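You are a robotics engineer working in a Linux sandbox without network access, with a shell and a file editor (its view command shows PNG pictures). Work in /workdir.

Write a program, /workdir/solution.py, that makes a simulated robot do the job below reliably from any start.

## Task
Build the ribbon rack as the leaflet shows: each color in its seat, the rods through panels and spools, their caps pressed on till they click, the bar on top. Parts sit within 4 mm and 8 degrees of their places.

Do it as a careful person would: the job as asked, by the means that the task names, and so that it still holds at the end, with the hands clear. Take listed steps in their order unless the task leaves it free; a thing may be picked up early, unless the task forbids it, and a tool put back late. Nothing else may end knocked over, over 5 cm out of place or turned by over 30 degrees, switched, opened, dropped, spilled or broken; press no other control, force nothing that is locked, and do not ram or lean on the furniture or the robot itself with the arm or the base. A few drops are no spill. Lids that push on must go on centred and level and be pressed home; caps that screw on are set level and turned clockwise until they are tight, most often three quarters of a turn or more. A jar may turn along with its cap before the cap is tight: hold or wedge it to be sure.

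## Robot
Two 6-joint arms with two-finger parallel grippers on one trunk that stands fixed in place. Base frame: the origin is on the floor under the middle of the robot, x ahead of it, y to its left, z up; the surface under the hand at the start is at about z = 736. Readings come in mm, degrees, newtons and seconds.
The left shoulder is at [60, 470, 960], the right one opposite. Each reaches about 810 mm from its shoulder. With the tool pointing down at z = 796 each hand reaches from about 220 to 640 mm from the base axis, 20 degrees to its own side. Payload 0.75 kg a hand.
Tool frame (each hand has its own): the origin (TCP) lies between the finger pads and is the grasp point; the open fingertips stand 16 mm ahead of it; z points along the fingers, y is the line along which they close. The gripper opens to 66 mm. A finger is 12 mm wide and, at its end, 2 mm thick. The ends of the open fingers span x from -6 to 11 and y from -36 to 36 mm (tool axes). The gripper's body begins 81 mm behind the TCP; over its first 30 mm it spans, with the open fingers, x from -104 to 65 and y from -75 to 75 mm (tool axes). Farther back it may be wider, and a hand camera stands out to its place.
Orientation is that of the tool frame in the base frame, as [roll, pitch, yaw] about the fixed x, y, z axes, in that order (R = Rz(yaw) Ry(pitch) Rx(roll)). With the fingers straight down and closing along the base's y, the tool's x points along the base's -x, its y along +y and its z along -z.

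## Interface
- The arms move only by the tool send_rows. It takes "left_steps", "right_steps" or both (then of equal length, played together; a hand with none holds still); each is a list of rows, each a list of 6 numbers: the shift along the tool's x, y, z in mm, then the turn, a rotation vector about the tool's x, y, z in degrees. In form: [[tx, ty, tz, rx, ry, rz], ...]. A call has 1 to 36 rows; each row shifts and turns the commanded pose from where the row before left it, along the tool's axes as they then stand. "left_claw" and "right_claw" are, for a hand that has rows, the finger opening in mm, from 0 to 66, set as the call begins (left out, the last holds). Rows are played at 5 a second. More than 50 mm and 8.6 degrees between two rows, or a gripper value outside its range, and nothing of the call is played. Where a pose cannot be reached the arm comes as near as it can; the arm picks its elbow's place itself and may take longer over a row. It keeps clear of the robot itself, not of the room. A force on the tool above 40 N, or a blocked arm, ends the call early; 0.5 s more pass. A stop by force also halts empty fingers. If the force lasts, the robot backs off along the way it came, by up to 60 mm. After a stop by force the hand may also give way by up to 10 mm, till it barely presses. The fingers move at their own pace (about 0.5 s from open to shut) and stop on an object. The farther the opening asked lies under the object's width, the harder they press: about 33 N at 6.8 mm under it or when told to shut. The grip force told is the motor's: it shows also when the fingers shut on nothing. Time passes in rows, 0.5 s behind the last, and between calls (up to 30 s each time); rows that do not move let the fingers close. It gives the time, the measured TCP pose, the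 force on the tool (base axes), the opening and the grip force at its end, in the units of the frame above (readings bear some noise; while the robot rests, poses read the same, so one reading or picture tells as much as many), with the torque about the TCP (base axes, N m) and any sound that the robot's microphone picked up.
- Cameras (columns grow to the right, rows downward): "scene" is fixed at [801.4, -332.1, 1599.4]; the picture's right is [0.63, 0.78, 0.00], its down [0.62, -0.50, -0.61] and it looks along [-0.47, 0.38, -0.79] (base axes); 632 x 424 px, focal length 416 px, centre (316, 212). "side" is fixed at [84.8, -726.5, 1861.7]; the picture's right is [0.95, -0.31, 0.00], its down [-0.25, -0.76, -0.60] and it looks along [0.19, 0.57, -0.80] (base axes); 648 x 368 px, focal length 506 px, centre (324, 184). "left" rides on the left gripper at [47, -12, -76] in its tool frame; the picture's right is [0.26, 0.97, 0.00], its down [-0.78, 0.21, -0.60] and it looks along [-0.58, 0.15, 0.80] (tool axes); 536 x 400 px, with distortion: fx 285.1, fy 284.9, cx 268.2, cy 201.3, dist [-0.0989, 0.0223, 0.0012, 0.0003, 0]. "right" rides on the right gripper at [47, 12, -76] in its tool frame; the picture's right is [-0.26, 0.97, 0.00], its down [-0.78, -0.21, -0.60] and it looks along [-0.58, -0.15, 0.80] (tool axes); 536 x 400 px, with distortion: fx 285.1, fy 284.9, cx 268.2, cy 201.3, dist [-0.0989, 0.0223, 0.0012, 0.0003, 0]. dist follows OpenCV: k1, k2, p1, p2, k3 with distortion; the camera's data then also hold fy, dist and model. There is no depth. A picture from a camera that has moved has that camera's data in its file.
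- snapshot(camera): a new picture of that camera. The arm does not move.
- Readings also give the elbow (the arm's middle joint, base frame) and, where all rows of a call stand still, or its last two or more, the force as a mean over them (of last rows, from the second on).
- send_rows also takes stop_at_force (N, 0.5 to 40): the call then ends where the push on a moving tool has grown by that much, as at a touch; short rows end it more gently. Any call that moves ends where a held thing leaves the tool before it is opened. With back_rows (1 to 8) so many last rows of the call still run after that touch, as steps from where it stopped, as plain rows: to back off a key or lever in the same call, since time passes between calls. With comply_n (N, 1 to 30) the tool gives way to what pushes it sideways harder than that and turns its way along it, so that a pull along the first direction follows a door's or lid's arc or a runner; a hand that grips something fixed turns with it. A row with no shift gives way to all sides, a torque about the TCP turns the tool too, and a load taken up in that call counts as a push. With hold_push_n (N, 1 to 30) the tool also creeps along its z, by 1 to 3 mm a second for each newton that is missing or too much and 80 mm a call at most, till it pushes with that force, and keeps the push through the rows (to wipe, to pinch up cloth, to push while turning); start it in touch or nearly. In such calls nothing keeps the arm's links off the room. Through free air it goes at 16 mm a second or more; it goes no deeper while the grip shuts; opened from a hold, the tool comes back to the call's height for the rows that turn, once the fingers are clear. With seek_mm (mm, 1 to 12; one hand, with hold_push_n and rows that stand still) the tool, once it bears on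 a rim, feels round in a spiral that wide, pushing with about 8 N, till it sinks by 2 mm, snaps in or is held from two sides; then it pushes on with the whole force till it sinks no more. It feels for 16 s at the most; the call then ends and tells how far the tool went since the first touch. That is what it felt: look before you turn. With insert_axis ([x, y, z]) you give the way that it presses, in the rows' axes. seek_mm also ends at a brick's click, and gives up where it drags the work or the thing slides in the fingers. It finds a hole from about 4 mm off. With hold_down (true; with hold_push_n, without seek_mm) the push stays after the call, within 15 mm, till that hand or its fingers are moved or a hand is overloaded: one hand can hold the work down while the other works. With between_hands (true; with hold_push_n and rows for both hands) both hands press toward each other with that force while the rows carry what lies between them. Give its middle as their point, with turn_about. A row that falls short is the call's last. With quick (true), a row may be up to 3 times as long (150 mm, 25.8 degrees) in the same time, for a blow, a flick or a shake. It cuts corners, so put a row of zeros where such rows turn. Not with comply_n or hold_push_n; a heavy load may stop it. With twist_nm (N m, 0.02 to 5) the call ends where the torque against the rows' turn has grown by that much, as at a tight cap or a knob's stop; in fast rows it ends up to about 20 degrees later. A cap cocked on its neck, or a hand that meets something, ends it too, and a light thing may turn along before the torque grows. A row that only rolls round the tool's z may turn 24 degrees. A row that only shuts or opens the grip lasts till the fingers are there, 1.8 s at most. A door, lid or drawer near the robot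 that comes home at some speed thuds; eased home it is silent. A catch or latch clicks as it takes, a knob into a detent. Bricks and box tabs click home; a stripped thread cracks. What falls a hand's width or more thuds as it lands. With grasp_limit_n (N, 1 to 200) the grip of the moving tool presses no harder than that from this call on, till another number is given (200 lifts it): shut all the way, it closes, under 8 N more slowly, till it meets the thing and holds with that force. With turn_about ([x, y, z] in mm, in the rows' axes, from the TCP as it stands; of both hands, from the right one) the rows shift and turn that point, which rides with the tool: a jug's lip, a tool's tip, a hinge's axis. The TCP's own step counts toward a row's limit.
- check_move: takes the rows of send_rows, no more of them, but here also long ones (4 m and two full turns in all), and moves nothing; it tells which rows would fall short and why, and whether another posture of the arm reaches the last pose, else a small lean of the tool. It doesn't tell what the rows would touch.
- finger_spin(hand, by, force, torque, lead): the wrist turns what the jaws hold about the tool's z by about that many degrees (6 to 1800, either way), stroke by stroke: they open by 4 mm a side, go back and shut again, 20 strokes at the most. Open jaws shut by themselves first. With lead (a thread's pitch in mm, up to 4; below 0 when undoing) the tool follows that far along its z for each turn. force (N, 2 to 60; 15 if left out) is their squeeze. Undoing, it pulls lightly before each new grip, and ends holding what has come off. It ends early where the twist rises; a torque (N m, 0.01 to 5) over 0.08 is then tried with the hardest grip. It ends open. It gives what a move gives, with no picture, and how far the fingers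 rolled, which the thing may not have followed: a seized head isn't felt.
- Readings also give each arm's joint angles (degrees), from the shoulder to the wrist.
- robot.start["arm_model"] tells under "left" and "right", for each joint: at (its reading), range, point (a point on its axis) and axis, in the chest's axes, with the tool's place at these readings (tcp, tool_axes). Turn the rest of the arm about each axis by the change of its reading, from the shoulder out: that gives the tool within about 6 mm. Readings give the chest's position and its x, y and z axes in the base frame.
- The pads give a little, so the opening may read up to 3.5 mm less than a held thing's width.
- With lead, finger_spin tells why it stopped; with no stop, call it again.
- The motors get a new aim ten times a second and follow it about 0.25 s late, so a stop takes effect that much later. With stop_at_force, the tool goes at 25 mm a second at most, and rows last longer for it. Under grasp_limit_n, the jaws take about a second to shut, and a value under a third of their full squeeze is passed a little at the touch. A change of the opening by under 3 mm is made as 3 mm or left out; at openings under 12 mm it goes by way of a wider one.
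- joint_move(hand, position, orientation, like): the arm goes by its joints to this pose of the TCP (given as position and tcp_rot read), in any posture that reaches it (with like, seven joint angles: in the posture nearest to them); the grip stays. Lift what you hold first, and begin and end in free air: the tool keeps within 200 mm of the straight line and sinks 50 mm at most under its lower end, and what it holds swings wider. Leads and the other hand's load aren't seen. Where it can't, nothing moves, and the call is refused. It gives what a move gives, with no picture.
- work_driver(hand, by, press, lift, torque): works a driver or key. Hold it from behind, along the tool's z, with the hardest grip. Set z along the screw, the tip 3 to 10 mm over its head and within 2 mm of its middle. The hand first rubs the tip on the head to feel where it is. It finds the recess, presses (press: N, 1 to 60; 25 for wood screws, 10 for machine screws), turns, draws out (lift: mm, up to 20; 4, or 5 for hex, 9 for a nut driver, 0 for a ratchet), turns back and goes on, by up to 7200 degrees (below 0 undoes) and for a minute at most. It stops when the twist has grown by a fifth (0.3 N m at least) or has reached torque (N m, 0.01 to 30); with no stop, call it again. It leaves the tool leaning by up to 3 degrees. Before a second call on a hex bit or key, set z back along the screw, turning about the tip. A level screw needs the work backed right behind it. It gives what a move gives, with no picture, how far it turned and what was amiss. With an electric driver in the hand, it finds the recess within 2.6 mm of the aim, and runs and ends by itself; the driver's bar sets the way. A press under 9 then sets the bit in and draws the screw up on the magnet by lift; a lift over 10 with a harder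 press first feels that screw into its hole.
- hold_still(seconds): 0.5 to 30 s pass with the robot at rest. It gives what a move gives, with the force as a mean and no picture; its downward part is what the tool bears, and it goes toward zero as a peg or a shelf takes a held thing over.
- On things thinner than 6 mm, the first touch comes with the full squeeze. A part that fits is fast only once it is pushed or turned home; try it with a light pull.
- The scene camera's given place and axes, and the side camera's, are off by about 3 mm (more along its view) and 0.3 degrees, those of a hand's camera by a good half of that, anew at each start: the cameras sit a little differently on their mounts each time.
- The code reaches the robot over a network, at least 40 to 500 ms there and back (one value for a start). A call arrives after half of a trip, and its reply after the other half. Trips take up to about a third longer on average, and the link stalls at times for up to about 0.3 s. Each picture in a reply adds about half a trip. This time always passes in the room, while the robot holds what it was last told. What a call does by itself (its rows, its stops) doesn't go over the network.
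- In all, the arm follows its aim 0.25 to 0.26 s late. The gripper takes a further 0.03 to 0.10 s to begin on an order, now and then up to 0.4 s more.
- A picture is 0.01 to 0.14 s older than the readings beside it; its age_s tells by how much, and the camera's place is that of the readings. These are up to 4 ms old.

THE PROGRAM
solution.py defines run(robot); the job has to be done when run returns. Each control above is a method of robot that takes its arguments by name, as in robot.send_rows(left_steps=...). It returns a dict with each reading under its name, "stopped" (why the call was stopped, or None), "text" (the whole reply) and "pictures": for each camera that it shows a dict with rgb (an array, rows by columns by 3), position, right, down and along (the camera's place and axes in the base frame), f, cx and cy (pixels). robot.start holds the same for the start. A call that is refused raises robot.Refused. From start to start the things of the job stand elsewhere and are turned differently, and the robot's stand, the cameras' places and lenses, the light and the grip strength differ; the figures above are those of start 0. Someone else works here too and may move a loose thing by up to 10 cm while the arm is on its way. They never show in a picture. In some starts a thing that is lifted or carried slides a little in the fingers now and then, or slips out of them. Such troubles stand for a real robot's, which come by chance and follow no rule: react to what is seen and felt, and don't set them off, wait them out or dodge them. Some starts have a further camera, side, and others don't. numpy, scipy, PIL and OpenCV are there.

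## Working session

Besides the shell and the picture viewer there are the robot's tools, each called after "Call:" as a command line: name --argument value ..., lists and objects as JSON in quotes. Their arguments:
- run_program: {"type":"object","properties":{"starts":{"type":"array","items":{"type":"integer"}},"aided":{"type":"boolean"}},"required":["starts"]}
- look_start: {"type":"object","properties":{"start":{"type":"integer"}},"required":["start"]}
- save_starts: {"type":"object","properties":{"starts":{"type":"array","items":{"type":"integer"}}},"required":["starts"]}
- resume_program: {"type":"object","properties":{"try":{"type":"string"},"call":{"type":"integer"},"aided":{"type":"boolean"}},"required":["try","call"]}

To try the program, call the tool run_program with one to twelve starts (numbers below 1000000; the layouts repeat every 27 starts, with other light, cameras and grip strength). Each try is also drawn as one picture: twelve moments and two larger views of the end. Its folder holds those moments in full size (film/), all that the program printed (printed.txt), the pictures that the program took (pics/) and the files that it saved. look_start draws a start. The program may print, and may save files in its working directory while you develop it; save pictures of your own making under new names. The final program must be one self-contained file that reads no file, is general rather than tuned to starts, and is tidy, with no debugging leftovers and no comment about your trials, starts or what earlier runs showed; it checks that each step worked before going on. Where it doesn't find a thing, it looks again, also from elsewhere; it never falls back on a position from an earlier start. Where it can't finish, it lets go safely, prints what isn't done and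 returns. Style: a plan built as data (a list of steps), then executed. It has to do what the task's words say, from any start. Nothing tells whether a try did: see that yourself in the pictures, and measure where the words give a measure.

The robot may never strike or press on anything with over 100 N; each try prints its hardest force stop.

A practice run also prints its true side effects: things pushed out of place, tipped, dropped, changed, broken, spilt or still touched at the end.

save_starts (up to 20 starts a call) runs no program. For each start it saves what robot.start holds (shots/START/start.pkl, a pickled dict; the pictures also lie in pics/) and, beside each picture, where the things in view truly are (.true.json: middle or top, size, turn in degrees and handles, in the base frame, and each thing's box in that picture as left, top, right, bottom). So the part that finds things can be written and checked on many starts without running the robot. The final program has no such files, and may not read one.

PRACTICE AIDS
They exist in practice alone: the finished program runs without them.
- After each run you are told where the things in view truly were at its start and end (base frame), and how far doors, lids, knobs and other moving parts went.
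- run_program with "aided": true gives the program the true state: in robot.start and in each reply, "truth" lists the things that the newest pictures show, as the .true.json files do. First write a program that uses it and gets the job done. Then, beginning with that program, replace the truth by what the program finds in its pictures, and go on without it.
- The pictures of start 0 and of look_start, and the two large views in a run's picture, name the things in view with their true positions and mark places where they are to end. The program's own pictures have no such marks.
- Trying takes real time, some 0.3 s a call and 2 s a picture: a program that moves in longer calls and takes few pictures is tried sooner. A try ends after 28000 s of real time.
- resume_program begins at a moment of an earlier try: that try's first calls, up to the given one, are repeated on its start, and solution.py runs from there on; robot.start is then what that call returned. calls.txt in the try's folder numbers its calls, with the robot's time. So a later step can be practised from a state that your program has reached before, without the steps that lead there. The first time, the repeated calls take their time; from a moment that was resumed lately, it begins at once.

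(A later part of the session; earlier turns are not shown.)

```bash
cd /workdir/dev; cat src/70_drive.py src/72_reach.py src/75_body.py src/80_moves.py src/82_choose.py src/90_plan.py
```

```text
# ---------------------------------------------------------------------------------------------------
# Driving the soft joints

GIVE = np.array([0.25, 0.22, 0.25, 1.4, 0.55, 5.0]) * DEG  # per N m
SAG = np.array([0, 0.17, 0.15, 1.4, 0.85, 0]) * DEG  # per N m of the arm's own weight
FRICTION = np.array([0.3, 0.33, 0.47, 0.2, 0.25, 0.35]) * DEG  # lead that a joint needs to move
FRICTION_BY_LOAD = np.array([0, 0.06, 0, 0, 0, 0]) * DEG
LEAST_TURN = np.array([0.05, 0.04, 0.05, 0.1, 0.08, 0.15]) * DEG
AIM_SCATTER = play(0.4, 0.12)  # by which the robot misses a commanded pose, anew with each move
ROW_SHIFT, ROW_TURN, MOST_ROWS = 48.0, 8.3 * DEG, 36


class Drive:
    """Turns wanted joint readings into rows, and learns by how much a command has to lead each joint."""

    def __init__(self, hand, joints):
        self.hand = hand
        self.leads = np.r_[np.zeros(6), FRICTION]  # leads to one side, and leads to the side that a joint moves to
        self.covariance = np.diag(np.repeat([0.2 * DEG, 0.12 * DEG], 6) ** 2)
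        self.lose_track(joints)

    def _command_for(self, joints, torques=0.0):
        weight = gravity_torques(self.hand, joints)
        friction = self.leads[6:] + FRICTION_BY_LOAD * np.abs(weight)
        return tool_pose(self.hand, joints - SAG * weight + self.leads[:6] + self.way * friction + GIVE * torques)

    def lose_track(self, joints):
        """The robot has set the commanded pose itself, so it can only be guessed."""
        self.way, self.aim, self.turned_at = np.zeros(6), joints, joints
        self.command, self.exact = self._command_for(joints), False

    def rows(self, start, path, torques=0.0):
        """Rows along a path of joint readings. The first one only takes up the joints' friction."""
        torques = np.broadcast_to(torques, (len(path) + 1, 6))
        ahead = path[min(1, len(path) - 1)] - start
        self.way = np.where(np.abs(ahead) > LEAST_TURN, 0.75 * np.sign(ahead), 0.4 * np.sign(self.way))
        self.aim = self.turned_at = start
        rows = self._rows_to(self._command_for(start, torques[0]))
        for joints, load in zip(path, torques[1:]):
            side = np.sign(joints - self.aim)
            way = np.where(np.abs(joints - self.aim) > LEAST_TURN, side, self.way)
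            self.turned_at = np.where(way == self.way, self.turned_at, self.aim)
            self.way, self.aim = way, np.where(way == side, joints, self.aim)
            rows += self._rows_to(self._command_for(self.aim, load))
        return rows

    def _rows_to(self, pose):
        distance, angle = gap_between(self.command, pose)
        rows = []
        for left in range(int(max(distance / ROW_SHIFT, angle / ROW_TURN)) + 1, 0, -1):
            step = step_between(self.command, pose) / left
            rows.append(np.r_[step[:3].round(1), (step[3:] / DEG).round(2)].tolist())
            self.command = self.command @ from_step(rows[-1] * play(1, 1))
        return rows

    def learn(self, start, reached):
        """After a move through free air: corrects the leads by how far the driven joints fell short."""
        drift = min(1, 0.015 + np.linalg.norm(reached - start) / (60 * DEG))
        self.covariance += np.diag(np.repeat([0.15 * DEG, 0.05 * DEG], 6) ** 2) * drift
        root = np.linalg.pinv(joint_twists(self.hand, reached)) @ adjoint(tool_pose(self.hand, reached)) * AIM_SCATTER
        scatter = np.sum(root ** 2, 1)
        sticking = 2 * scatter ** 2 / (scatter + (self.aim - self.turned_at) ** 2)
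        noise = root @ root.T + np.diag(sticking + (0.04 * DEG) ** 2)
        driven = np.abs(self.way) == 1
        slopes = np.c_[np.eye(6), np.diag(self.way)][driven]
        spread = self.covariance @ slopes.T
        gain = spread @ np.linalg.inv(slopes @ spread + noise[np.ix_(driven, driven)])
        self.leads += gain @ (self.aim - reached)[driven]
        self.covariance -= gain @ spread.T


def paced(hand, waypoints, pace):
    """Joint angles along the waypoints, about pace mm apart, and closer together toward both ends."""
    poses = [tool_pose(hand, joints) for joints in waypoints]
    gaps = np.array([gap_between(a, b) for a, b in zip(poses, poses[1:])])
    marks = np.r_[0, np.cumsum(np.maximum(gaps[:, 0], 260 * gaps[:, 1]) / pace + 1e-9)]
    count = int(marks[-1] + min(2.5, marks[-1])) + 1
    strides = np.minimum(np.minimum(np.arange(1, count + 1) / 2, np.arange(count, 0, -1) ** 1.5 / 8), 1)
    at = np.cumsum(strides) * marks[-1] / strides.sum()
    return np.stack([np.interp(at, marks, angles) for angles in np.transpose(waypoints)], 1)


# ---------------------------------------------------------------------------------------------------
# What a hand can reach, and how

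JOINT_RANGE = np.array([[-120, -60, 22, -165, 9, -166], [120, 66, 170, 165, 120, 166]]) * DEG
EASY_MARGIN = np.array([10, 8, 38, 40, 22, 25]) * DEG
PLATFORM = Shape([box((-200, 185), (-620, 620), (865, 915), "bulk")])
HAND_BULK = Shape([box((-14, 16), (-35, 35), (-20, 16), "bulk"), box((-32, 33), (-55, 55), (-72, -20), "bulk"),
                   box((-104, 65), (-75, 75), (-135, -72), "bulk"), box((-45, 40), (-40, 40), (-240, -135), "bulk")])
FOREARM_BULK = Shape([box((-40, 40), (-40, 40), (-40, 300), "bulk")])


def hand_balls(opening):
    """Spheres (x, y, z, radius) round the gripper, in the tool's axes; roomier away from the fingertips."""
    finger = [(0, 0.5, 16, 0), (9, 0.5, 16, 0), (-2, 5, 3, 4), (9, 5, 3, 4), (-5, 10, -12, 7), (8, 10, -12, 7),
              (-11, 13, -27, 11), (12, 13, -27, 11), (-21, 15, -42, 14), (21, 15, -42, 14), (0, 18, -60, 26)]
    return np.array([(x, side * (opening / 2 + y), z, radius) for x, y, z, radius in finger for side in (-1, 1)]
                    + [(x, y, -85, 22) for x in (-10, 12) for y in (-62, -31, 0, 31, 62)]
                    + [(-12, 0, -120, 45), (-5, 0, -160, 48), (0, 0, -200, 55), (-78, 0, -108, 46), (50, 0, -82, 28)])


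def part_balls(shape, pose):
    """Points (as spheres without radius) that fill the box round a shape."""
    axes = [np.linspace(low, high, 2 + int((high - low) / 22)) for low, high in zip(shape.corners.min(0),
                                                                                    shape.corners.max(0))]
    return np.insert(apply(pose, list(itertools.product(*axes))), 3, 0, axis=1)


def clearance(tools, balls, obstacles, floor):
    """For each tool pose, how far (40 mm at most) its spheres stay from the table and from (shape, pose) things."""
    middles = balls[:, :3] @ tools[:, :3, :3].transpose(0, 2, 1) + tools[:, None, :3, 3]
    radii = np.broadcast_to(balls[:, 3], middles.shape[:2])
    gaps = np.minimum(middles[..., 2] - floor - radii, 40)
    for shape, pose in obstacles:
        local = apply(inverse(pose), middles)
        outside = np.maximum(0, np.maximum(shape.corners.min(0) - local, local - shape.corners.max(0)))
        rough = np.linalg.norm(outside, axis=-1)
        near = rough - radii < gaps
        if near.any():
            exact = np.min([(local[near] @ solid.normals.T - solid.offsets).max(1) for solid in shape.solids], 0)
            exact = np.where(rough[near] > 0, np.maximum(exact, rough[near]), exact)
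            gaps[near] = np.minimum(gaps[near], exact - radii[near])
    return gaps.min(1)


def strain(hand, tools):
    """A cost for coming near the joints' limits, a stretched elbow or a straight wrist; infinite beyond."""
    joints = joints_for(hand, tools)
    margin = np.minimum(joints - JOINT_RANGE[0], JOINT_RANGE[1] - joints) / EASY_MARGIN
    return np.where(margin.min(-1) < 0, np.inf, 4 * np.sum(np.maximum(0, 1 - margin) ** 2, -1)
                    + 0.06 * joints[..., 5] ** 2 + 0.1 * joints[..., 3] ** 2)


def grips(points, leans, best_lean, depth, across=0):
    """Tool poses on a part, each with its cost. The fingertips reach by depth past one of the points.

    The fingers close along y, turned about z by across. A positive lean lowers the camera's side.
    """
    choices = list(itertools.product(points, leans))
    return (np.array([shift(*point[:3]) @ turn(Z, across * DEG) @ turn(Y, np.pi - lean * DEG) @ shift(-3, 0, depth - 16)
                      for point, lean in choices]),
            np.array([point[3] + ((lean - best_lean) / 55) ** 2 for point, lean in choices]))


SPINS = np.array([turn(X, angle * DEG) for angle in range(0, 360, 6)])
ENDS = np.array([np.eye(4), turn(Z, np.pi)])
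ROLLS = np.array([shift(y=6 * np.sign(angle)) @ turn(X, -angle * DEG) @ shift(y=-6 * np.sign(angle) - angle / 8)
                  for angle in range(-32, 33, 8)])  # by which slanting fingers roll the bar as they shut on it

# Per kind of part: its width between the fingers, the opening to approach it with, its symmetries and grips.
Handling = collections.namedtuple("Handling", "width opening symmetries grips grip_costs")
HANDLING = dict(
    spool=Handling(45, 64, (SPINS[:, None] @ ENDS).reshape(-1, 4, 4), *grips([(0, 0, 0, 0)], range(-54, 51, 8), -10, 8)),
    panel=Handling(10, 34, ENDS, *grips([(0, y, 52 - y * y / 140, (y / 60) ** 2) for y in (-28, 0, 28)],
                                        range(-64, 65, 8), 0, 12, across=90)),
    rod=Handling(22, 40, SPINS, *grips([(-10, 0, 0, 0)], range(18, 55, 4), 34, 7)),
    cap=Handling(21.6, 31, SPINS, *grips([(1.5, 0, 0, 0)], range(-46, 55, 4), 34, 4, across=180)),
    bar=Handling(12, 30, ENDS, *grips([(x, 0, 11, (x / 55) ** 2) for x in (-80, -46, -23, 0, 23, 46, 80)],
                                      range(-64, 65, 8), 10, 4)))


def free_play(name, spread):
    """The spread without the turn about a round part's own axis, which neither shows nor matters."""
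    return spread * (1, 1, 1, kind_of(name) not in ("spool", "rod", "cap"), 1, 1)


class Body:
    """The robot's arms and cameras, and the world that their readings keep up to date."""

    def __init__(self, robot):
        self.robot, self.world = robot, World()
        self.cameras = [camera for camera in CAMERAS if camera in robot.start["pictures"]]
        self._read(robot.start)
        self.drives = {hand: Drive(hand, self.world.joints[hand]) for hand in HANDS}
        for camera in self.cameras:
            sight = Sight(camera, Picture(robot.start["pictures"][camera]))
            if camera in HANDS:
                mount = inverse(self.world.pose(camera)) @ sight.picture.told_pose
                self.world.put(sight.frame, camera, mount, play((1.8, 1.8, 2.6), 0.2))
                sight.fit(self.world, [camera])
            else:
                self.world.put(sight.frame, None, sight.picture.told_pose, play((3, 3, 6), 0.35))

    def _read(self, reply):
        self.reply = reply
        for hand in HANDS:
            pose = shift(*reply[f"{hand}_position"])
            pose[:3, :3] = Rotation.from_euler("xyz", reply[f"{hand}_tcp_rot"], degrees=True).as_matrix()
            joints = np.delete(reply[f"{hand}_joint angles"], 2) * DEG
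            slopes = (adjoint(inverse(pose)) @ joint_twists(hand, joints))[:3]
            joints += np.linalg.pinv(slopes) @ step_between(tool_pose(hand, joints), pose)[:3]
            self.world.read_arm(hand, joints, reply[f"{hand}_gripper_width"])

    def snapshot(self, camera):
        return Sight(camera, Picture(self.robot.snapshot(camera=camera)["pictures"][camera]))

    def follow(self, hand, waypoints, pace, claw=None, touching=False, torques=0.0):
        """Moves through joint readings. Returns why the robot stopped early, if it did."""
        drive, start = self.drives[hand], self.world.joints[hand]
        rows = drive.rows(start, paced(hand, [start, *waypoints], pace), torques)
        grip = {} if claw is None else {f"{hand}_claw": float(claw)}
        for first in range(0, len(rows), MOST_ROWS):
            self._read(self.robot.send_rows(**{f"{hand}_steps": rows[first:first + MOST_ROWS]}, **grip))
            if self.reply["stopped"] or "out of reach" in self.reply["text"]:
                drive.lose_track(self.world.joints[hand])
                return self.reply["stopped"] or "out of reach"
        if not touching:
            drive.learn(start, self.world.joints[hand])
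        return None

    def regain_track(self, hand):
        """In free air: sets the commanded pose to a known one, from which rows can be reckoned."""
        drive = self.drives[hand]
        if not drive.exact:
            angles = Rotation.from_matrix(drive.command[:3, :3]).as_euler("xyz", degrees=True)
            with contextlib.suppress(self.robot.Refused):
                self._read(self.robot.joint_move(hand=hand, position=drive.command[:3, 3].tolist(),
                                                 orientation=angles.tolist(), like=self.reply[f"{hand}_joint angles"]))
                drive.exact = True


# ---------------------------------------------------------------------------------------------------
# Moving and looking

FAST, STEADY, SLOW = 32.0, 12.0, 4.0  # mm a row
HOVER, LIFT, STAND_OFF = 60.0, 45.0, 30.0  # before a part that is taken, over its holder, before its seat
JOINT_SCATTER = np.array([0.04, 0.07, 0.1, 0.08, 0.08, 0.15]) * DEG  # how truly a joint makes a small turn
LOOKOUTS = [(300, 440, 1060, 0), (330, 200, 1040, 0), (400, 330, 1040, -35), (380, 400, 1040, 35),
            (420, 120, 1040, -10), (290, 300, 1020, 15), (470, 380, 1050, -15)]  # x, y outward, z, turn outward
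CONVINCING = dict(base=0.46, tray=0.25, stand=0.34, cradle=0.3, bar=0.36)


def lookout(hand, number):
    x, y, z, yaw = LOOKOUTS[number]
    return shift(x, -SIDE[hand] * y, z) @ turn(Z, -SIDE[hand] * yaw * DEG) @ turn(Y, np.pi)


def other(hand):
    return HANDS[hand == "left"]


class Mover(Body):
    """Brings hands, and what they hold, to where they are wanted, by sight."""

    def room(self, hand, tools, balls, without=()):
        """How far spheres that ride on the tool stay from everything else, for each tool pose."""
        world = self.world
        obstacles = [(SHAPES[name], world.pose(name)) for name in world.things()
                     if not {hand, *without} & set(world.lineage(name))] + [(PLATFORM, np.eye(4))]
        if other(hand) not in without:
            obstacles += [(HAND_BULK, world.pose(other(hand))),
                          (FOREARM_BULK, link_frames(other(hand), world.joints[other(hand)])[0][2])]
        return clearance(tools, balls, obstacles, world.pose("table")[2, 3])

    def _line(self, hand, start, goal):
        step = step_between(start, goal)
        count = 1 + int(np.linalg.norm(step[:3]) / 10)
        return [np.clip(self.world.readings_for(hand, start @ from_step(step * share)),
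                        JOINT_RANGE[0] - 4 * DEG, JOINT_RANGE[1] + 4 * DEG) for share in np.arange(1, count + 1) / count]

    def slide(self, hand, goal, pace=STEADY, **how):
        """Moves the tool along a straight line."""
        stop = self.follow(hand, self._line(hand, self.world.pose(hand), goal), pace, **how)
        if stop:
            raise Trouble(f"the {hand} hand was stopped: {stop}")

    def travel(self, hand, goal, claw=None):
        """Swings the tool to a pose in free air, as high as it takes to pass over everything."""
        world, start = self.world, self.world.pose(hand)
        load = world.things(hand)
        balls = np.vstack([hand_balls(max(claw or 0, world.opening[hand]))]
                          + [part_balls(SHAPES[name], world.pose(name, hand)) for name in load])
        routes = []
        for height in world.pose("table")[2, 3] + np.arange(80 if load else 130, 330, 25):
            up, over = (shift(z=max(0, height - pose[2, 3])) @ pose for pose in (start, goal))
            rise, fall = self._line(hand, start, up), self._line(hand, over, over) + self._line(hand, over, goal)
            swing = list(np.linspace(rise[-1], fall[0], 24))
            tools = np.array([tool_pose(hand, world.true_joints(hand, joints)) for joints in swing])
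            routes.append((self.room(hand, tools, balls).min(), rise + swing + fall))
            if routes[-1][0] > 22:
                break
        self.regain_track(hand)
        stop = self.follow(hand, max(routes, key=lambda route: route[0])[1], FAST, claw)
        for name in load:
            world.loosen(name, free_play(name, play(1, 1.5)))
        if stop:
            raise Trouble(f"the {hand} hand was stopped: {stop}")

    def park(self, hand):
        if gap_between(self.world.pose(hand), lookout(hand, 0))[0] > 50:
            self.travel(hand, lookout(hand, 0), claw=66)

    def set_claw(self, hand, opening):
        self._read(self.robot.send_rows(**{f"{hand}_steps": [[0.0] * 6] * 4, f"{hand}_claw": float(opening)}))
        if self.reply["stopped"]:
            self.drives[hand].lose_track(self.world.joints[hand])

    def look(self, camera, focus=None):
        """Takes a picture and corrects the world by it: first what the hand holds, then the focus, then the rest."""
        sight, world = self.snapshot(camera), self.world
        held = world.things(camera)
        for name in held:
            world.loosen(name, free_play(name, play(0.4, 0.6)))
        holder = [name for name in world.lineage(focus) if name in SHAPES][-1:]
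        first = [name for name in world.things(*holder) if name not in held]
        for group in (held, first, [name for name in world.things() if name not in held + first]):
            sight.fit(world, group)
        return sight

    def miss(self, name, reference, goal, about):
        return step_between(self.world.pose(name, reference) @ about, goal @ about)

    def nudge(self, hand, name, miss, tolerance, about, **how):
        """Makes good a small miss with those joints that do it most surely."""
        world = self.world
        slopes = adjoint(inverse(world.pose(name) @ about)) @ joint_twists(hand, world.joints[hand]) / tolerance[:, None]
        scatter, choices = np.sum(slopes ** 2, 0) * JOINT_SCATTER ** 2, []
        for used in itertools.product((0, 1), repeat=6):
            part = slopes * used
            turns = np.linalg.solve(part.T @ part + np.diag(scatter / (1.2 * DEG) ** 2), part.T @ (miss / tolerance))
            left = np.sum((part @ turns - miss / tolerance) ** 2) + scatter @ (used + (turns / (1.2 * DEG)) ** 2)
            choices.append((left if any(used) else np.inf, turns))
        self.follow(hand, [world.joints[hand] + min(choices, key=lambda choice: choice[0])[1]], SLOW, **how)

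    def align(self, hand, name, reference, goal, tolerance, about=np.eye(4), tries=12):
        """Brings the hand, or the thing in it, to a pose in the reference's frame. True once a picture agrees."""
        world, looked = self.world, False
        tolerance = np.where(free_play(name, tolerance) > 0, tolerance, 5 * DEG)
        for attempt in range(tries):
            miss = self.miss(name, reference, goal, about)
            if not looked and (np.all(np.abs(miss) < tolerance) or attempt % 4 == 1):
                self.look(hand, reference)
                miss, looked = self.miss(name, reference, goal, about), True
            if np.all(np.abs(miss) < tolerance):
                return True
            if np.linalg.norm(miss[:3]) > 6:
                self.slide(hand, world.pose(reference) @ goal @ world.pose(hand, name))
            else:
                self.nudge(hand, name, miss, tolerance, about)
            looked = False
        return False

    def search(self, names):
        """Finds things on the table, looking from one lookout after the other."""
        world = self.world
        for number, leniency in itertools.product(range(len(LOOKOUTS)), [1.0]):
            for hand in HANDS:
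                self.travel(hand, lookout(hand, number), claw=66)
            sights = [self.snapshot(camera) for camera in reversed(self.cameras)]
            for sight in sights:
                sight.fit(world, world.things())
            for name in (name for name in names if not world.lineage(name)):
                guesses = [(*guess, sight) for sight in sights
                           for guess in sight.guesses(world, name, PACKING[name], np.eye(4))]
                quality, guess, source = max(guesses, key=lambda guess: guess[0], default=(0, None, None))
                note("search", name, number, np.round(sorted(g[0] for g in guesses)[::-1][:6], 2), source and source.frame)
                if quality > leniency * CONVINCING[kind_of(name)]:
                    world.become(guess)
                    for sight in sights:
                        if sight is not source and sight.frame.split()[0] not in HANDS:
                            sight.fit(world, world.things(name))
            if all(world.lineage(name) for name in names) and number >= 2:
                return
        raise Trouble("cannot find the " + ", ".join(name for name in names if not world.lineage(name)))


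# ---------------------------------------------------------------------------------------------------
# Choosing hands and grips

# A part's pose in a holder, the direction from which it goes in there, and over what length it is guided.
Seat = collections.namedtuple("Seat", "pose way entry holder", defaults=["base"])
# The tool's pose on the part before the fingers shut (aim) and after (grip), and the part's pose in the holder.
Transfer = collections.namedtuple("Transfer", "cost hand aim grip seat goal")
MOST_LEAN, STOPOVER_COST = 72 * DEG, 2.5
IN_TRAY = dict(spool=(104, 28.5), panel=(92, 5 + TENON_LENGTH), cap=(100, 15.8), bar=(24, 5))  # farthest x, and z


class Chooser(Mover):
    """Finds out which hand can bring a part to its seat, and with which grip."""

    def hold_costs(self, hand, name, tools, way_out, opening):
        """For each tool pose on a part: the cost of being there, and of leaving with the part or without it."""
        lean = np.arccos(np.clip(-tools[..., 2, 2], -1, 1))
        costs, upright = np.full(lean.shape, np.inf), lean < MOST_LEAN
        if upright.any():
            tools = tools[upright]
            passed = np.array([tools, tools @ shift(z=-25), tools @ shift(z=-HOVER), shift(*way_out) @ tools])
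            strains = strain(hand, passed)
            effort = (lean[upright] / (60 * DEG)) ** 2 + strains[0] + 0.4 * strains.max(0)
            for poses in passed:
                fair = np.flatnonzero(np.isfinite(effort))
                room = self.room(hand, poses[fair], hand_balls(opening), (name, other(hand)))
                effort[fair] += np.where(room > 0, (np.maximum(0, 4.5 - room) / 3) ** 2, np.inf)
            costs[upright] = effort
        return costs

    def taking_costs(self, hand, name):
        """Tool poses on a part that lead to each of its grips (one column a grip), and what they cost."""
        handling = HANDLING[kind_of(name)]
        turns = (ROLLS[:, None] @ ENDS).reshape(-1, 4, 4) if name == "bar" else handling.symmetries
        aims = turns[:, None] @ handling.grips
        return aims, self.hold_costs(hand, name, self.world.pose(name) @ aims, LIFT * Z, handling.opening)

    def putting_costs(self, hand, name, seat, opening):
        """The cost of putting a part into a seat, for each of its symmetries and grips."""
        handling, holder = HANDLING[kind_of(name)], self.world.pose(seat.holder)
        return self.hold_costs(hand, name, holder @ seat.pose @ handling.symmetries[:, None] @ handling.grips,
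                               holder[:3, :3] @ seat.way * (seat.entry + STAND_OFF), opening)

    def stopovers(self, name, seats):
        """Free seats for its kind, and free places in the trays, where a part can wait to be taken anew."""
        world, kind = self.world, kind_of(name)
        places = [seat for part, seat in seats.items() if kind_of(part) == kind and part != name and seat.way[2]]
        if kind in IN_TRAY:
            end, height = IN_TRAY[kind]
            places += [Seat(shift(x, 0, height) @ turned, Z, 5, holder)
                       for holder in world.things() if kind_of(holder) == "tray"
                       for x in np.linspace(-end, end, 5) for turned in ENDS[:1 + (kind == "cap")]]
        parts = [(SHAPES[part], world.pose(part)) for part in world.things() if kind_of(part) in HANDLING and part != name]
        return [place for place in places if clearance((world.pose(place.holder) @ place.pose)[None],
                                                       part_balls(SHAPES[name], np.eye(4)), parts, 0)[0] > 1]

    def choose(self, name, seats):
        """The best transfer of a part to its seat; or to a stopover, if no one grip serves well at both ends."""
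        handling, seat = HANDLING[kind_of(name)], seats[name]
        here = {hand: self.taking_costs(hand, name) for hand in HANDS}
        there = {hand: self.putting_costs(hand, name, seat, handling.width + 10) for hand in HANDS}

        def transfer(hand, place, putting):
            aims, taking = here[hand]
            costs = taking.min(0) + putting.min(0) + handling.grip_costs
            best = costs.argmin()
            return Transfer(costs[best], hand, aims[taking[:, best].argmin(), best], handling.grips[best], place,
                            place.pose @ handling.symmetries[putting[:, best].argmin()])

        choices = [transfer(hand, seat, there[hand]) for hand in HANDS]
        ideal = min((there[hand].min(0) + handling.grip_costs).min() for hand in HANDS)
        for place in self.stopovers(name, seats) if min(choice.cost for choice in choices) > ideal + STOPOVER_COST else ():
            between = {hand: self.putting_costs(hand, name, place, handling.opening) for hand in HANDS}
            onward = min((between[hand].min(0) + there[hand].min(0) + handling.grip_costs).min() for hand in HANDS)
            firsts = [transfer(hand, place, between[hand]) for hand in HANDS]
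            choices += [first._replace(cost=first.cost + STOPOVER_COST + onward) for first in firsts]
        return min(choices, key=lambda choice: choice.cost)


# ---------------------------------------------------------------------------------------------------
# The plan, in the leaflet's order. In the base, x runs to the right and y to the back.

def spool_row(y, *colours):
    return [("set_in", f"{colour} spool", Seat(shift((number - 2) * SEAT_PITCH, y, AXIS_Z), Z, DIVIDER_HEIGHT))
            for number, colour in enumerate(colours)]


PLAN = [
    *spool_row(ROW_Y, "purple", "pink", "teal", "brown", "black"),
    *spool_row(-ROW_Y, "red", "orange", "yellow", "green", "blue"),
    ("set_in", "first panel", Seat(shift(-PANEL_X, 0, PLATE_TOP), Z, TENON_LENGTH)),
    ("set_in", "second panel", Seat(shift(PANEL_X, 0, PLATE_TOP), Z, TENON_LENGTH)),
    ("set_in", "first rod", Seat(shift(-PANEL_X - 5, ROW_Y, AXIS_Z), -X, ROD_LENGTH)),
    ("set_in", "second rod", Seat(shift(-PANEL_X - 5, -ROW_Y, AXIS_Z), -X, ROD_LENGTH)),
    ("press_on", "first cap", Seat(shift(CAP_X, ROW_Y, AXIS_Z), X, CAP_BORE), "first rod"),
    ("press_on", "second cap", Seat(shift(CAP_X, -ROW_Y, AXIS_Z), X, CAP_BORE), "second rod"),
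    ("set_in", "bar", Seat(shift(z=PLATE_TOP + NOTCH_Z - BAR_NOTCH), Z, PANEL_TOP - NOTCH_Z + BAR_NOTCH))]


def run(robot):
    builder = Builder(robot)
    builder.find_kit()
    for action, *details in PLAN:
        getattr(builder, action)(*details)
```

```bash
cd /workdir/dev; cat old_skills.py; echo ------; cat wrap.py; echo ------; cat mk.sh; echo -----; cat lib.py lk.py t_plan.py util.py
```

```text
# ---------------------------------------------------------------------------------------------------
# The steps of the job

Choice = collections.namedtuple("Choice", "cost hand grip symmetry seat")


class Builder(Mover):
    """Carries out the steps of the plan."""

    def _costs(self, hand, name, pose, offsets, opening):
        """For each symmetry and grip of a part at a pose: the cost of holding it there and at the offsets."""
        handling = HANDLING[kind_of(name)]
        tools = pose @ handling.symmetries[:, None] @ handling.grips
        lean = np.arccos(np.clip(-tools[..., 2, 2], -1, 1))
        passed = np.array([tools @ shift(z=-35), tools @ shift(z=-70)] + [shift(*offset) @ tools for offset in offsets])
        costs = np.where(lean < 72 * DEG, (lean / (45 * DEG)) ** 2, np.inf)
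        costs += strain(hand, tools) + 0.5 * strain(hand, passed).max(0)
        possible, balls = np.isfinite(costs), hand_balls(opening)
        if possible.any():
            poses = np.concatenate([tools[None], passed])[:, possible]
            room = self.room(hand, poses.reshape(-1, 4, 4), balls, (name, other(hand))).reshape(len(poses), -1).min(0)
            costs[possible] += np.where(room > 0.5, (np.maximum(0, 5 - room) / 2.5) ** 2, np.inf)
        return costs

    def choose(self, name, seat, offsets, hands=HANDS):
        """The best hand and grip for taking a part from where it is to its seat in the base."""
        handling, base, choices = HANDLING[kind_of(name)], self.world.pose("base"), []
        for hand in hands:
            taking = self._costs(hand, name, self.world.pose(name), [(0, 0, 50)], handling.opening)
            putting = self._costs(hand, name, base @ seat, np.array(offsets) @ base[:3, :3].T, handling.width + 10)
            costs = taking.min(0) + putting.min(0) + handling.grip_costs
            best = costs.argmin()
            choices.append(Choice(costs[best], hand, handling.grips[best], handling.symmetries[taking[:, best].argmin()],
                                  seat @ handling.symmetries[putting[:, best].argmin()]))
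        return min(choices, key=lambda choice: choice.cost)

    def grasp(self, hand, name, grip, symmetry):
        world, handling = self.world, HANDLING[kind_of(name)]
        world.hand_over(name, world.parent[name], symmetry)
        self.travel(hand, world.pose(name) @ grip @ shift(z=-70), claw=66)
        self.look(hand, name)
        self.slide(hand, world.pose(name) @ grip @ shift(z=-42), claw=handling.opening)
        self.look(hand, name)
        self.align(hand, hand, name, grip, play((1.2, 0.9, 1.2), 1.2), tries=7)
        self.set_claw(hand, 0)
        note("grasp", name, world.opening[hand], self.reply[f"{hand}_grip_force"])
        if not -5 < world.opening[hand] - handling.width < 3:
            raise Trouble(f"the {name} is not between the fingers")

    def take(self, name, seat, offsets, hands=HANDS):
        world, choice = self.world, self.choose(name, seat, offsets, hands)
        if np.isinf(choice.cost):
            raise Trouble(f"the {name} is out of reach")
        hand, holder = choice.hand, world.parent[name]
        self.park(other(hand))
        self.grasp(hand, name, choice.grip, choice.symmetry)
        world.hand_over(name, hand)
        world.loosen(name, free_play(name, play(1.5, 2.5)))
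        if holder != "table":
            world.loosen(holder, play((1.5, 1.5, 0), (0, 0, 1)))
        self.slide(hand, shift(z=45) @ world.pose(hand), SLOW * 1.5)
        self.look(hand, holder)
        note("in hand", step_between(inverse(choice.grip), world.local[name]) / play(1, 1))
        return hand, choice.seat

    def release(self, hand, name, parent):
        world = self.world
        world.hand_over(name, parent)
        world.loosen(name, free_play(name, play(1.2, 2)))
        self.set_claw(hand, HANDLING[kind_of(name)].width + 10)
        self.slide(hand, world.pose(hand) @ shift(z=-50))
        self.slide(hand, world.pose(hand) @ shift(z=-20), claw=66)
        world.loosen("base", play((0.7, 0.7, 0), (0, 0, 0.4)))
        return self.look(hand, name)

    def find_kit(self):
        self.search(["stand", "second tray", "base", "cradle", "first tray", "bar"])
        if self.world.pose("base")[1, 0] > 0:
            self.world.hand_over("base", "table", turn(Z, np.pi))

    def set_in(self, name, seat):
        """Lowers a part into its seat from above."""
        world = self.world
        entry, tolerance = dict(spool=(13, play((0.7, 1.5, 1.5), 1.3)), panel=(TENON_LENGTH, play((0.45, 0.5, 1.5), 0.7)),
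                                bar=(20, play((0.7, 0.4, 1.5), (1.5, 0.6, 0.3))))[kind_of(name)]
        hand, goal = self.take(name, seat, [(0, 0, 50)])
        about = inverse(goal) @ seat
        self.travel(hand, world.pose("base") @ shift(z=entry + 40) @ goal @ world.pose(hand, name))
        self.look(hand, "base")
        self.align(hand, name, "base", shift(z=entry + 32) @ goal, 2.5 * tolerance, about)
        self.align(hand, name, "base", shift(z=entry + 4) @ goal, tolerance, about)
        for height in np.linspace(entry, -1, 5):
            self.slide(hand, world.pose("base") @ shift(z=height) @ goal @ world.pose(hand, name), SLOW, touching=True)
            self.look(hand, "base")
            note("down", height, self.miss(name, "base", shift(z=height) @ goal, about) / play(1, 1))
        sight = self.release(hand, name, "base")
        note("seated", name, self.miss(name, "base", goal, about) / play(1, 1), sight.edge_match(world, [name]),
             sight.colour_match(world, [name]))


def spool_steps(side, order, colours):
    return [("set_in", f"{colour} spool", shift((colours.index(colour) - 2) * SEAT_PITCH, side * ROW_Y, PLATE_TOP + 23))
            for colour in order]


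PLAN = [("find_kit",),
        *spool_steps(1, ("purple", "teal", "black", "pink", "brown"), ("purple", "pink", "teal", "brown", "black")),
        *spool_steps(-1, ("orange", "green", "blue", "red", "yellow"), ("red", "orange", "yellow", "green", "blue")),
        ("set_in", "first panel", shift(-PANEL_X, 0, PLATE_TOP)),
        ("set_in", "second panel", shift(PANEL_X, 0, PLATE_TOP))]


def run(robot):
    builder = Builder(robot)
    for action, *details in PLAN:
        getattr(builder, action)(*details)
------


# ======================= development wrapper =======================
import pickle, time, os, json, traceback, zlib
np.set_printoptions(precision=2, suppress=True, linewidth=220)
class _Proxy:
    def __init__(s, robot): s.r = robot; s.n = 0; s.start = robot.start; s.Refused = robot.Refused; s.truth = robot.start.get('truth')
    def __getattr__(s, k):
        f = getattr(s.r, k)
        def g(**a):
            s.n += 1; out = f(**a)
            if out.get('truth'): s.truth = out['truth']
            if k == 'snapshot': s.pic = out['pictures'][a['camera']]
            else:
                extra = {x: out[x] for x in out if 'sound' in x or 'heard' in x}
                if out['stopped'] or extra or 'reach' in out['text']: note('REPLY', out['stopped'], extra, [l for l in out['text'].split('\n') if not l.startswith(('left_', 'right_', 'chest', 't:', 'truth'))])
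            return out
        return g
_LOG = open('log.txt', 'w'); _P = [None]; _T0 = time.time()
def note(*a):
    f = lambda x: ('%.2f' % x) if isinstance(x, (float, np.floating)) else '(' + ' '.join(map(f, x)) + ')' if isinstance(x, tuple) else str(x)
    print('[%d]' % (_P[0].n if _P[0] else 0), *map(f, a), file=_LOG, flush=True)
_snap = Body.snapshot
def _snapshot(self, camera):
    s = _snap(self, camera); os.makedirs('looks', exist_ok=True)
    d = dict(self.robot.pic); d['rgb'] = cv2.imencode('.png', np.asarray(d['rgb']))[1]
    open('looks/%04d.pkl' % self.robot.n, 'wb').write(zlib.compress(pickle.dumps((camera, d, vars(self.world), self.robot.truth)), 1))
    return s
Body.snapshot = _snapshot
_follow = Body.follow
def _f(self, hand, waypoints, pace, *a, **k):
    q0 = self.world.joints[hand]; r = _follow(self, hand, waypoints, pace, *a, **k); q = self.world.joints[hand]
    note('  mv', hand[0], self.world.pose(hand)[:3, 3].round(1), 'dq', (waypoints[-1] - q0) / DEG, 'short', (waypoints[-1] - q) / DEG, 'F', self.reply[hand + '_ft_force'], 'w', self.world.opening[hand])
    return r
Body.follow = _f
_align = Mover.align
def _a(self, hand, name, reference, goal, tolerance, about=np.eye(4), **k):
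    n = self.robot.n; r = _align(self, hand, name, reference, goal, tolerance, about, **k)
    note(' align', name, r, 'calls', self.robot.n - n, self.miss(name, reference, goal, about) / play(1, 1)); return r
Mover.align = _a
def run(robot):
    P = _P[0] = _Proxy(robot); first = 0
    if RESUME:
        first, P.n, w, d, rest = pickle.load(open(RESUME, 'rb'))
        b = Builder.__new__(Builder); vars(b).update(rest); b.robot = P; b.world = World(); vars(b.world).update(w); b.drives = {}
        for h in HANDS: b.drives[h] = Drive.__new__(Drive); vars(b.drives[h]).update(d[h])
        b._read(robot.start)
    else: b = Builder(P)
    try:
        for i, (action, *details) in enumerate(PLAN):
            if i < first or i in SKIP: continue
            pickle.dump((i, P.n, vars(b.world), {h: vars(b.drives[h]) for h in HANDS}, {k: v for k, v in vars(b).items() if k not in ('robot', 'world', 'drives', 'reply')}), open('ck%02d.pkl' % i, 'wb'))
            if i > LAST: break
            note('STEP', i, action, details[:1], 'real %.0f' % (time.time() - _T0), 't', b.reply['t'])
            getattr(b, action)(*details)
        else:
            pickle.dump((i + 1, P.n, vars(b.world), {h: vars(b.drives[h]) for h in HANDS}, {k: v for k, v in vars(b).items() if k not in ('robot', 'world', 'drives', 'reply')}), open('ck%02d.pkl' % (i + 1), 'wb'))
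    except Exception:
        note(traceback.format_exc()); print('step', i, traceback.format_exc()[-300:])
    note('END real %.0f' % (time.time() - _T0))
------
#!/bin/bash
# mk.sh LAST [RESUME] [SKIP]
cd /workdir/dev; (cat src/*.py wrap.py; echo "LAST=${1:-99}; RESUME='${2:+/workdir/runs/$2}'; SKIP=[${3}]") > ../solution.py; python -m py_compile ../solution.py
[ -n "$2" ] && python -c "import pickle;print('call',pickle.load(open('/workdir/runs/$2','rb'))[1])"; true
-----
import glob,sys,time
for f in sorted(glob.glob('/workdir/dev/src/*.py')): exec(compile(open(f).read(),f,'exec'))
from util import *
np.set_printoptions(precision=2,suppress=True,linewidth=200)
def T_of(p,rpy):
    T=shift(*p);T[:3,:3]=Rotation.from_euler('xyz',rpy,degrees=True).as_matrix();return T
def kit_poses(T):
    g=lambda n:[t for t in T if n in t['name']]
    c=lambda t:np.array(t['centre'],float)
    b=g('base')[0];zt=b['centre'][2]-16
    mk=lambda xy,a:shift(xy[0],xy[1],0)@turn(Z,a)
    ang=lambda v:np.arctan2(v[1],v[0])
    out=dict(base=mk(c(b),b['yaw']*DEG))
    if g('bar'): out['bar']=mk(c(g('bar')[0]),g('bar')[0]['yaw']*DEG)
    for n,cs in (('first tray','teal yellow black red purple'),('second tray','green brown orange pink blue')):
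        I=[i for i,k in enumerate(cs.split()) if g(k+' ribbon')]
        if len(I)>=2:
            C=np.array([c(g(cs.split()[i]+' ribbon')[0]) for i in I]);f=np.polyfit(np.array(I)-2,C,1);out[n]=mk(f[1],ang(f[0]))
    if len(g('panel'))==2:
        ps=g('panel');a=ps[0]['yaw']*DEG;out['stand']=mk((c(ps[0])+c(ps[1]))/2,a)@shift(-25)
    if len(g('rod'))==2:
        rs=g('rod');out['cradle']=mk((c(rs[0])+c(rs[1]))/2,(rs[0]['yaw']+90)*DEG)@shift(-77)
    return zt,out
def start_world(st):
    w=World();S={}
    for h in HANDS:
        T=T_of(st[h+'_position'],st[h+'_tcp_rot']);w.read_arm(h,joints_for(h,T),st[h+'_gripper_width'])
    for c,d in st['pictures'].items():
        p=Picture(d);S[c]=Sight(c,p)
        if c in HANDS: w.put(c+' camera',c,inverse(w.pose(c))@p.told_pose,play((1.7,1.7,2.5),.2))
        else: w.put(c+' camera',None,p.told_pose,play((3,3,6),.35))
    return w,S
def true_world(s,w,sd=1):
    zt,K=kit_poses(truth(s));w.put('table',None,shift(z=zt),play((0,0,.4*sd),0))
    for n,T in K.items():
        w.put(n,'table',T,play((.6*sd,.6*sd,0),(0,0,.5*sd)))
        for p,L in PACKING[n].items(): w.put(p,n,L,play(.3,.3))
    return w
def draw(S,w,names=None,s=1.5,g=.7,flip=None):
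    names=names or w.things()+[h for h in HANDS if S.frame.startswith(h)]
    o,mem,wt=S._outline(w,names)
    im=cv2.resize((255*(np.clip(S.picture.rgb,0,255)/255)**g).astype(np.uint8),None,fx=s,fy=s,interpolation=cv2.INTER_CUBIC)
    if len(mem):
        off,wo=o.search(4);m=(wo*np.exp(-.5*(off/.7)**2)).sum(1)
        for i,u in enumerate(o.pixels): cv2.circle(im,(int((u[0]+.5)*s),int((u[1]+.5)*s)),1 if s>1.7 else 0,(0,255,0) if m[i]>.2 else (255,0,255),-1)
    return im[::-1,::-1].copy() if S.frame[0] in 'lr' else im
def note(*a): print(*a)
"""lk.py run n1 n2 ... : overlay after refit (suffix p = prior)"""
from lib import *
import zlib,os
def rundir(r): return glob.glob(f'/workdir/runs/{r}*')[0]
def load(r,n):
    c,d,wv,tr=pickle.loads(zlib.decompress(open(rundir(r)+'/looks/%04d.pkl'%n,'rb').read()))
    d['rgb']=cv2.imdecode(d['rgb'],1);w=World();vars(w).update(wv);return c,Sight(c,Picture(d)),w,tr
def numbers(r): return sorted(int(f[:4]) for f in os.listdir(rundir(r)+'/looks'))
def relook(c,S,w,focus='base'):
    b=Builder.__new__(Builder);b.world=w;b.snapshot=lambda c:S;b.look(c,focus);return b
if __name__=='__main__':
    r=sys.argv[1];N=numbers(r);ims=[];A=sys.argv[2:];sc=2 if len(A)==1 else 1.5 if len(A)<=2 else 1 if len(A)<=6 else .8
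    for a in A:
        n=min(N,key=lambda k:abs(k-int(a.rstrip('pr'))));c,S,w,tr=load(r,n)
        if a[-1] not in 'pr': relook(c,S,w)
        im=draw(S,w,s=sc,names=[c] if a[-1]=='r' else None);cv2.putText(im,str(n),(5,20),0,.6,(255,255,0),2);ims.append(im)
    montage(ims,'a',min(len(A),3 if len(A)<=6 else 4))
from lib import *
SEATS={n:s for _,n,s,*_ in PLAN}
def setup(s):
    for k in (0,27,54,81):
        try:
            w,S=start_world(start(s+k));true_world(s+k,w)
        except Exception: continue
        if len(w.things())==22 or s>26: break
    b=Chooser.__new__(Chooser);b.world=w
    if w.pose('base')[1,0]>0: w.hand_over('base','table',turn(Z,np.pi))
    return b,w
if __name__=='__main__':
 for s in map(int,sys.argv[1:]):
    b,w=setup(s)
    out=[];t=time.time()
    for n in SEATS:
        if not w.lineage(n): out.append('?');continue
        o=''
        for k in range(3):
            c=b.choose(n,SEATS);o+='%s%.0f'%(c.hand[0],c.cost)+('' if c.seat is SEATS[n] else c.seat.holder[0].upper());w.put(n,c.seat.holder,c.seat.pose,SEATED)
            if c.seat is SEATS[n]: break
        out.append(('| ' if n[:5] in('first','bar') else '')+o)
    print('%2d'%s,w.pose('base')[:2,3].astype(int),int(heading(w.pose('base'))/DEG),' '.join(out),'%.0fs'%(time.time()-t))
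import json,pickle,numpy as np
def truth(s):
    T={}
    for c in ['scene','side','left','right']:
        try: d=json.load(open(f'/workdir/shots/{s}/pics/000_{c}.true.json'))
        except Exception: continue
        for t in d['things']:
            T.setdefault((t['name'],tuple(t['centre'])),t)
    return list(T.values())
def start(s): return pickle.load(open(f'/workdir/shots/{s}/start.pkl','rb'))
import cv2,glob
def lastrun(n=-1): return sorted(glob.glob('/workdir/runs/*'),key=lambda p:(int(p.split('/')[-1].split('_')[0]),p))[n]
def montage(ims,name,cols=3,scale=1):
    ims=[cv2.resize(i,None,fx=scale,fy=scale,interpolation=cv2.INTER_CUBIC if scale>1 else cv2.INTER_AREA) if scale!=1 else i for i in ims]
    h=max(i.shape[0] for i in ims);w=max(i.shape[1] for i in ims)
    n=-(-len(ims)//cols);M=np.zeros((n*h,cols*w,3),np.uint8)
    for k,i in enumerate(ims): M[k//cols*h:k//cols*h+i.shape[0],k%cols*w:k%cols*w+i.shape[1]]=i
    cv2.imwrite('/workdir/v/'+name+'.png',M[:,:,::-1])
def crop(rgb,x0,y0,w,h,s=4,flip=True,g=0.7,tick=20):
    im=rgb[::-1,::-1] if flip else rgb
    im=(255*(im[y0:y0+h,x0:x0+w]/255)**g).astype(np.uint8)
    im=cv2.resize(im,None,fx=s,fy=s,interpolation=cv2.INTER_CUBIC)
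    for x in range(-(-x0//tick)*tick,x0+w,tick):
        X=int((x-x0+.5)*s);cv2.line(im,(X,0),(X,6),(0,255,255));cv2.putText(im,str(x),(X-12,18),0,0.4,(0,255,255))
    for y in range(-(-y0//tick)*tick,y0+h,tick):
        Y=int((y-y0+.5)*s);cv2.line(im,(0,Y),(6,Y),(0,255,255));cv2.putText(im,str(y),(8,Y+4),0,0.4,(0,255,255))
    return im

def plot(series,w=880,h=190,grid=1.0,title=''):
    im=np.full((h,w,3),255,np.uint8);lo=min(np.nanmin(s) for s in series);hi=max(np.nanmax(s) for s in series)+1e-9
    Yp=lambda v:(h-6-(np.asarray(v)-lo)/(hi-lo)*(h-12))
    for g in np.arange(np.ceil(lo/grid),hi/grid)*grid:
        cv2.line(im,(0,int(Yp(g))),(w,int(Yp(g))),(215,215,215));cv2.putText(im,'%g'%round(g,3),(0,int(Yp(g))),0,.35,(0,0,0))
    for s,c in zip(series,[(0,0,255),(255,0,0),(0,160,0),(200,0,200),(0,0,0),(200,150,0)]):
        p=np.c_[np.linspace(25,w-4,len(s)),Yp(s)];cv2.polylines(im,[(p*16).astype(np.int32)],False,c,1,cv2.LINE_AA,4)
    cv2.putText(im,title,(40,12),0,.45,(0,0,0));cv2.rectangle(im,(0,0),(w-1,h-1),(0,0,0));return im
```

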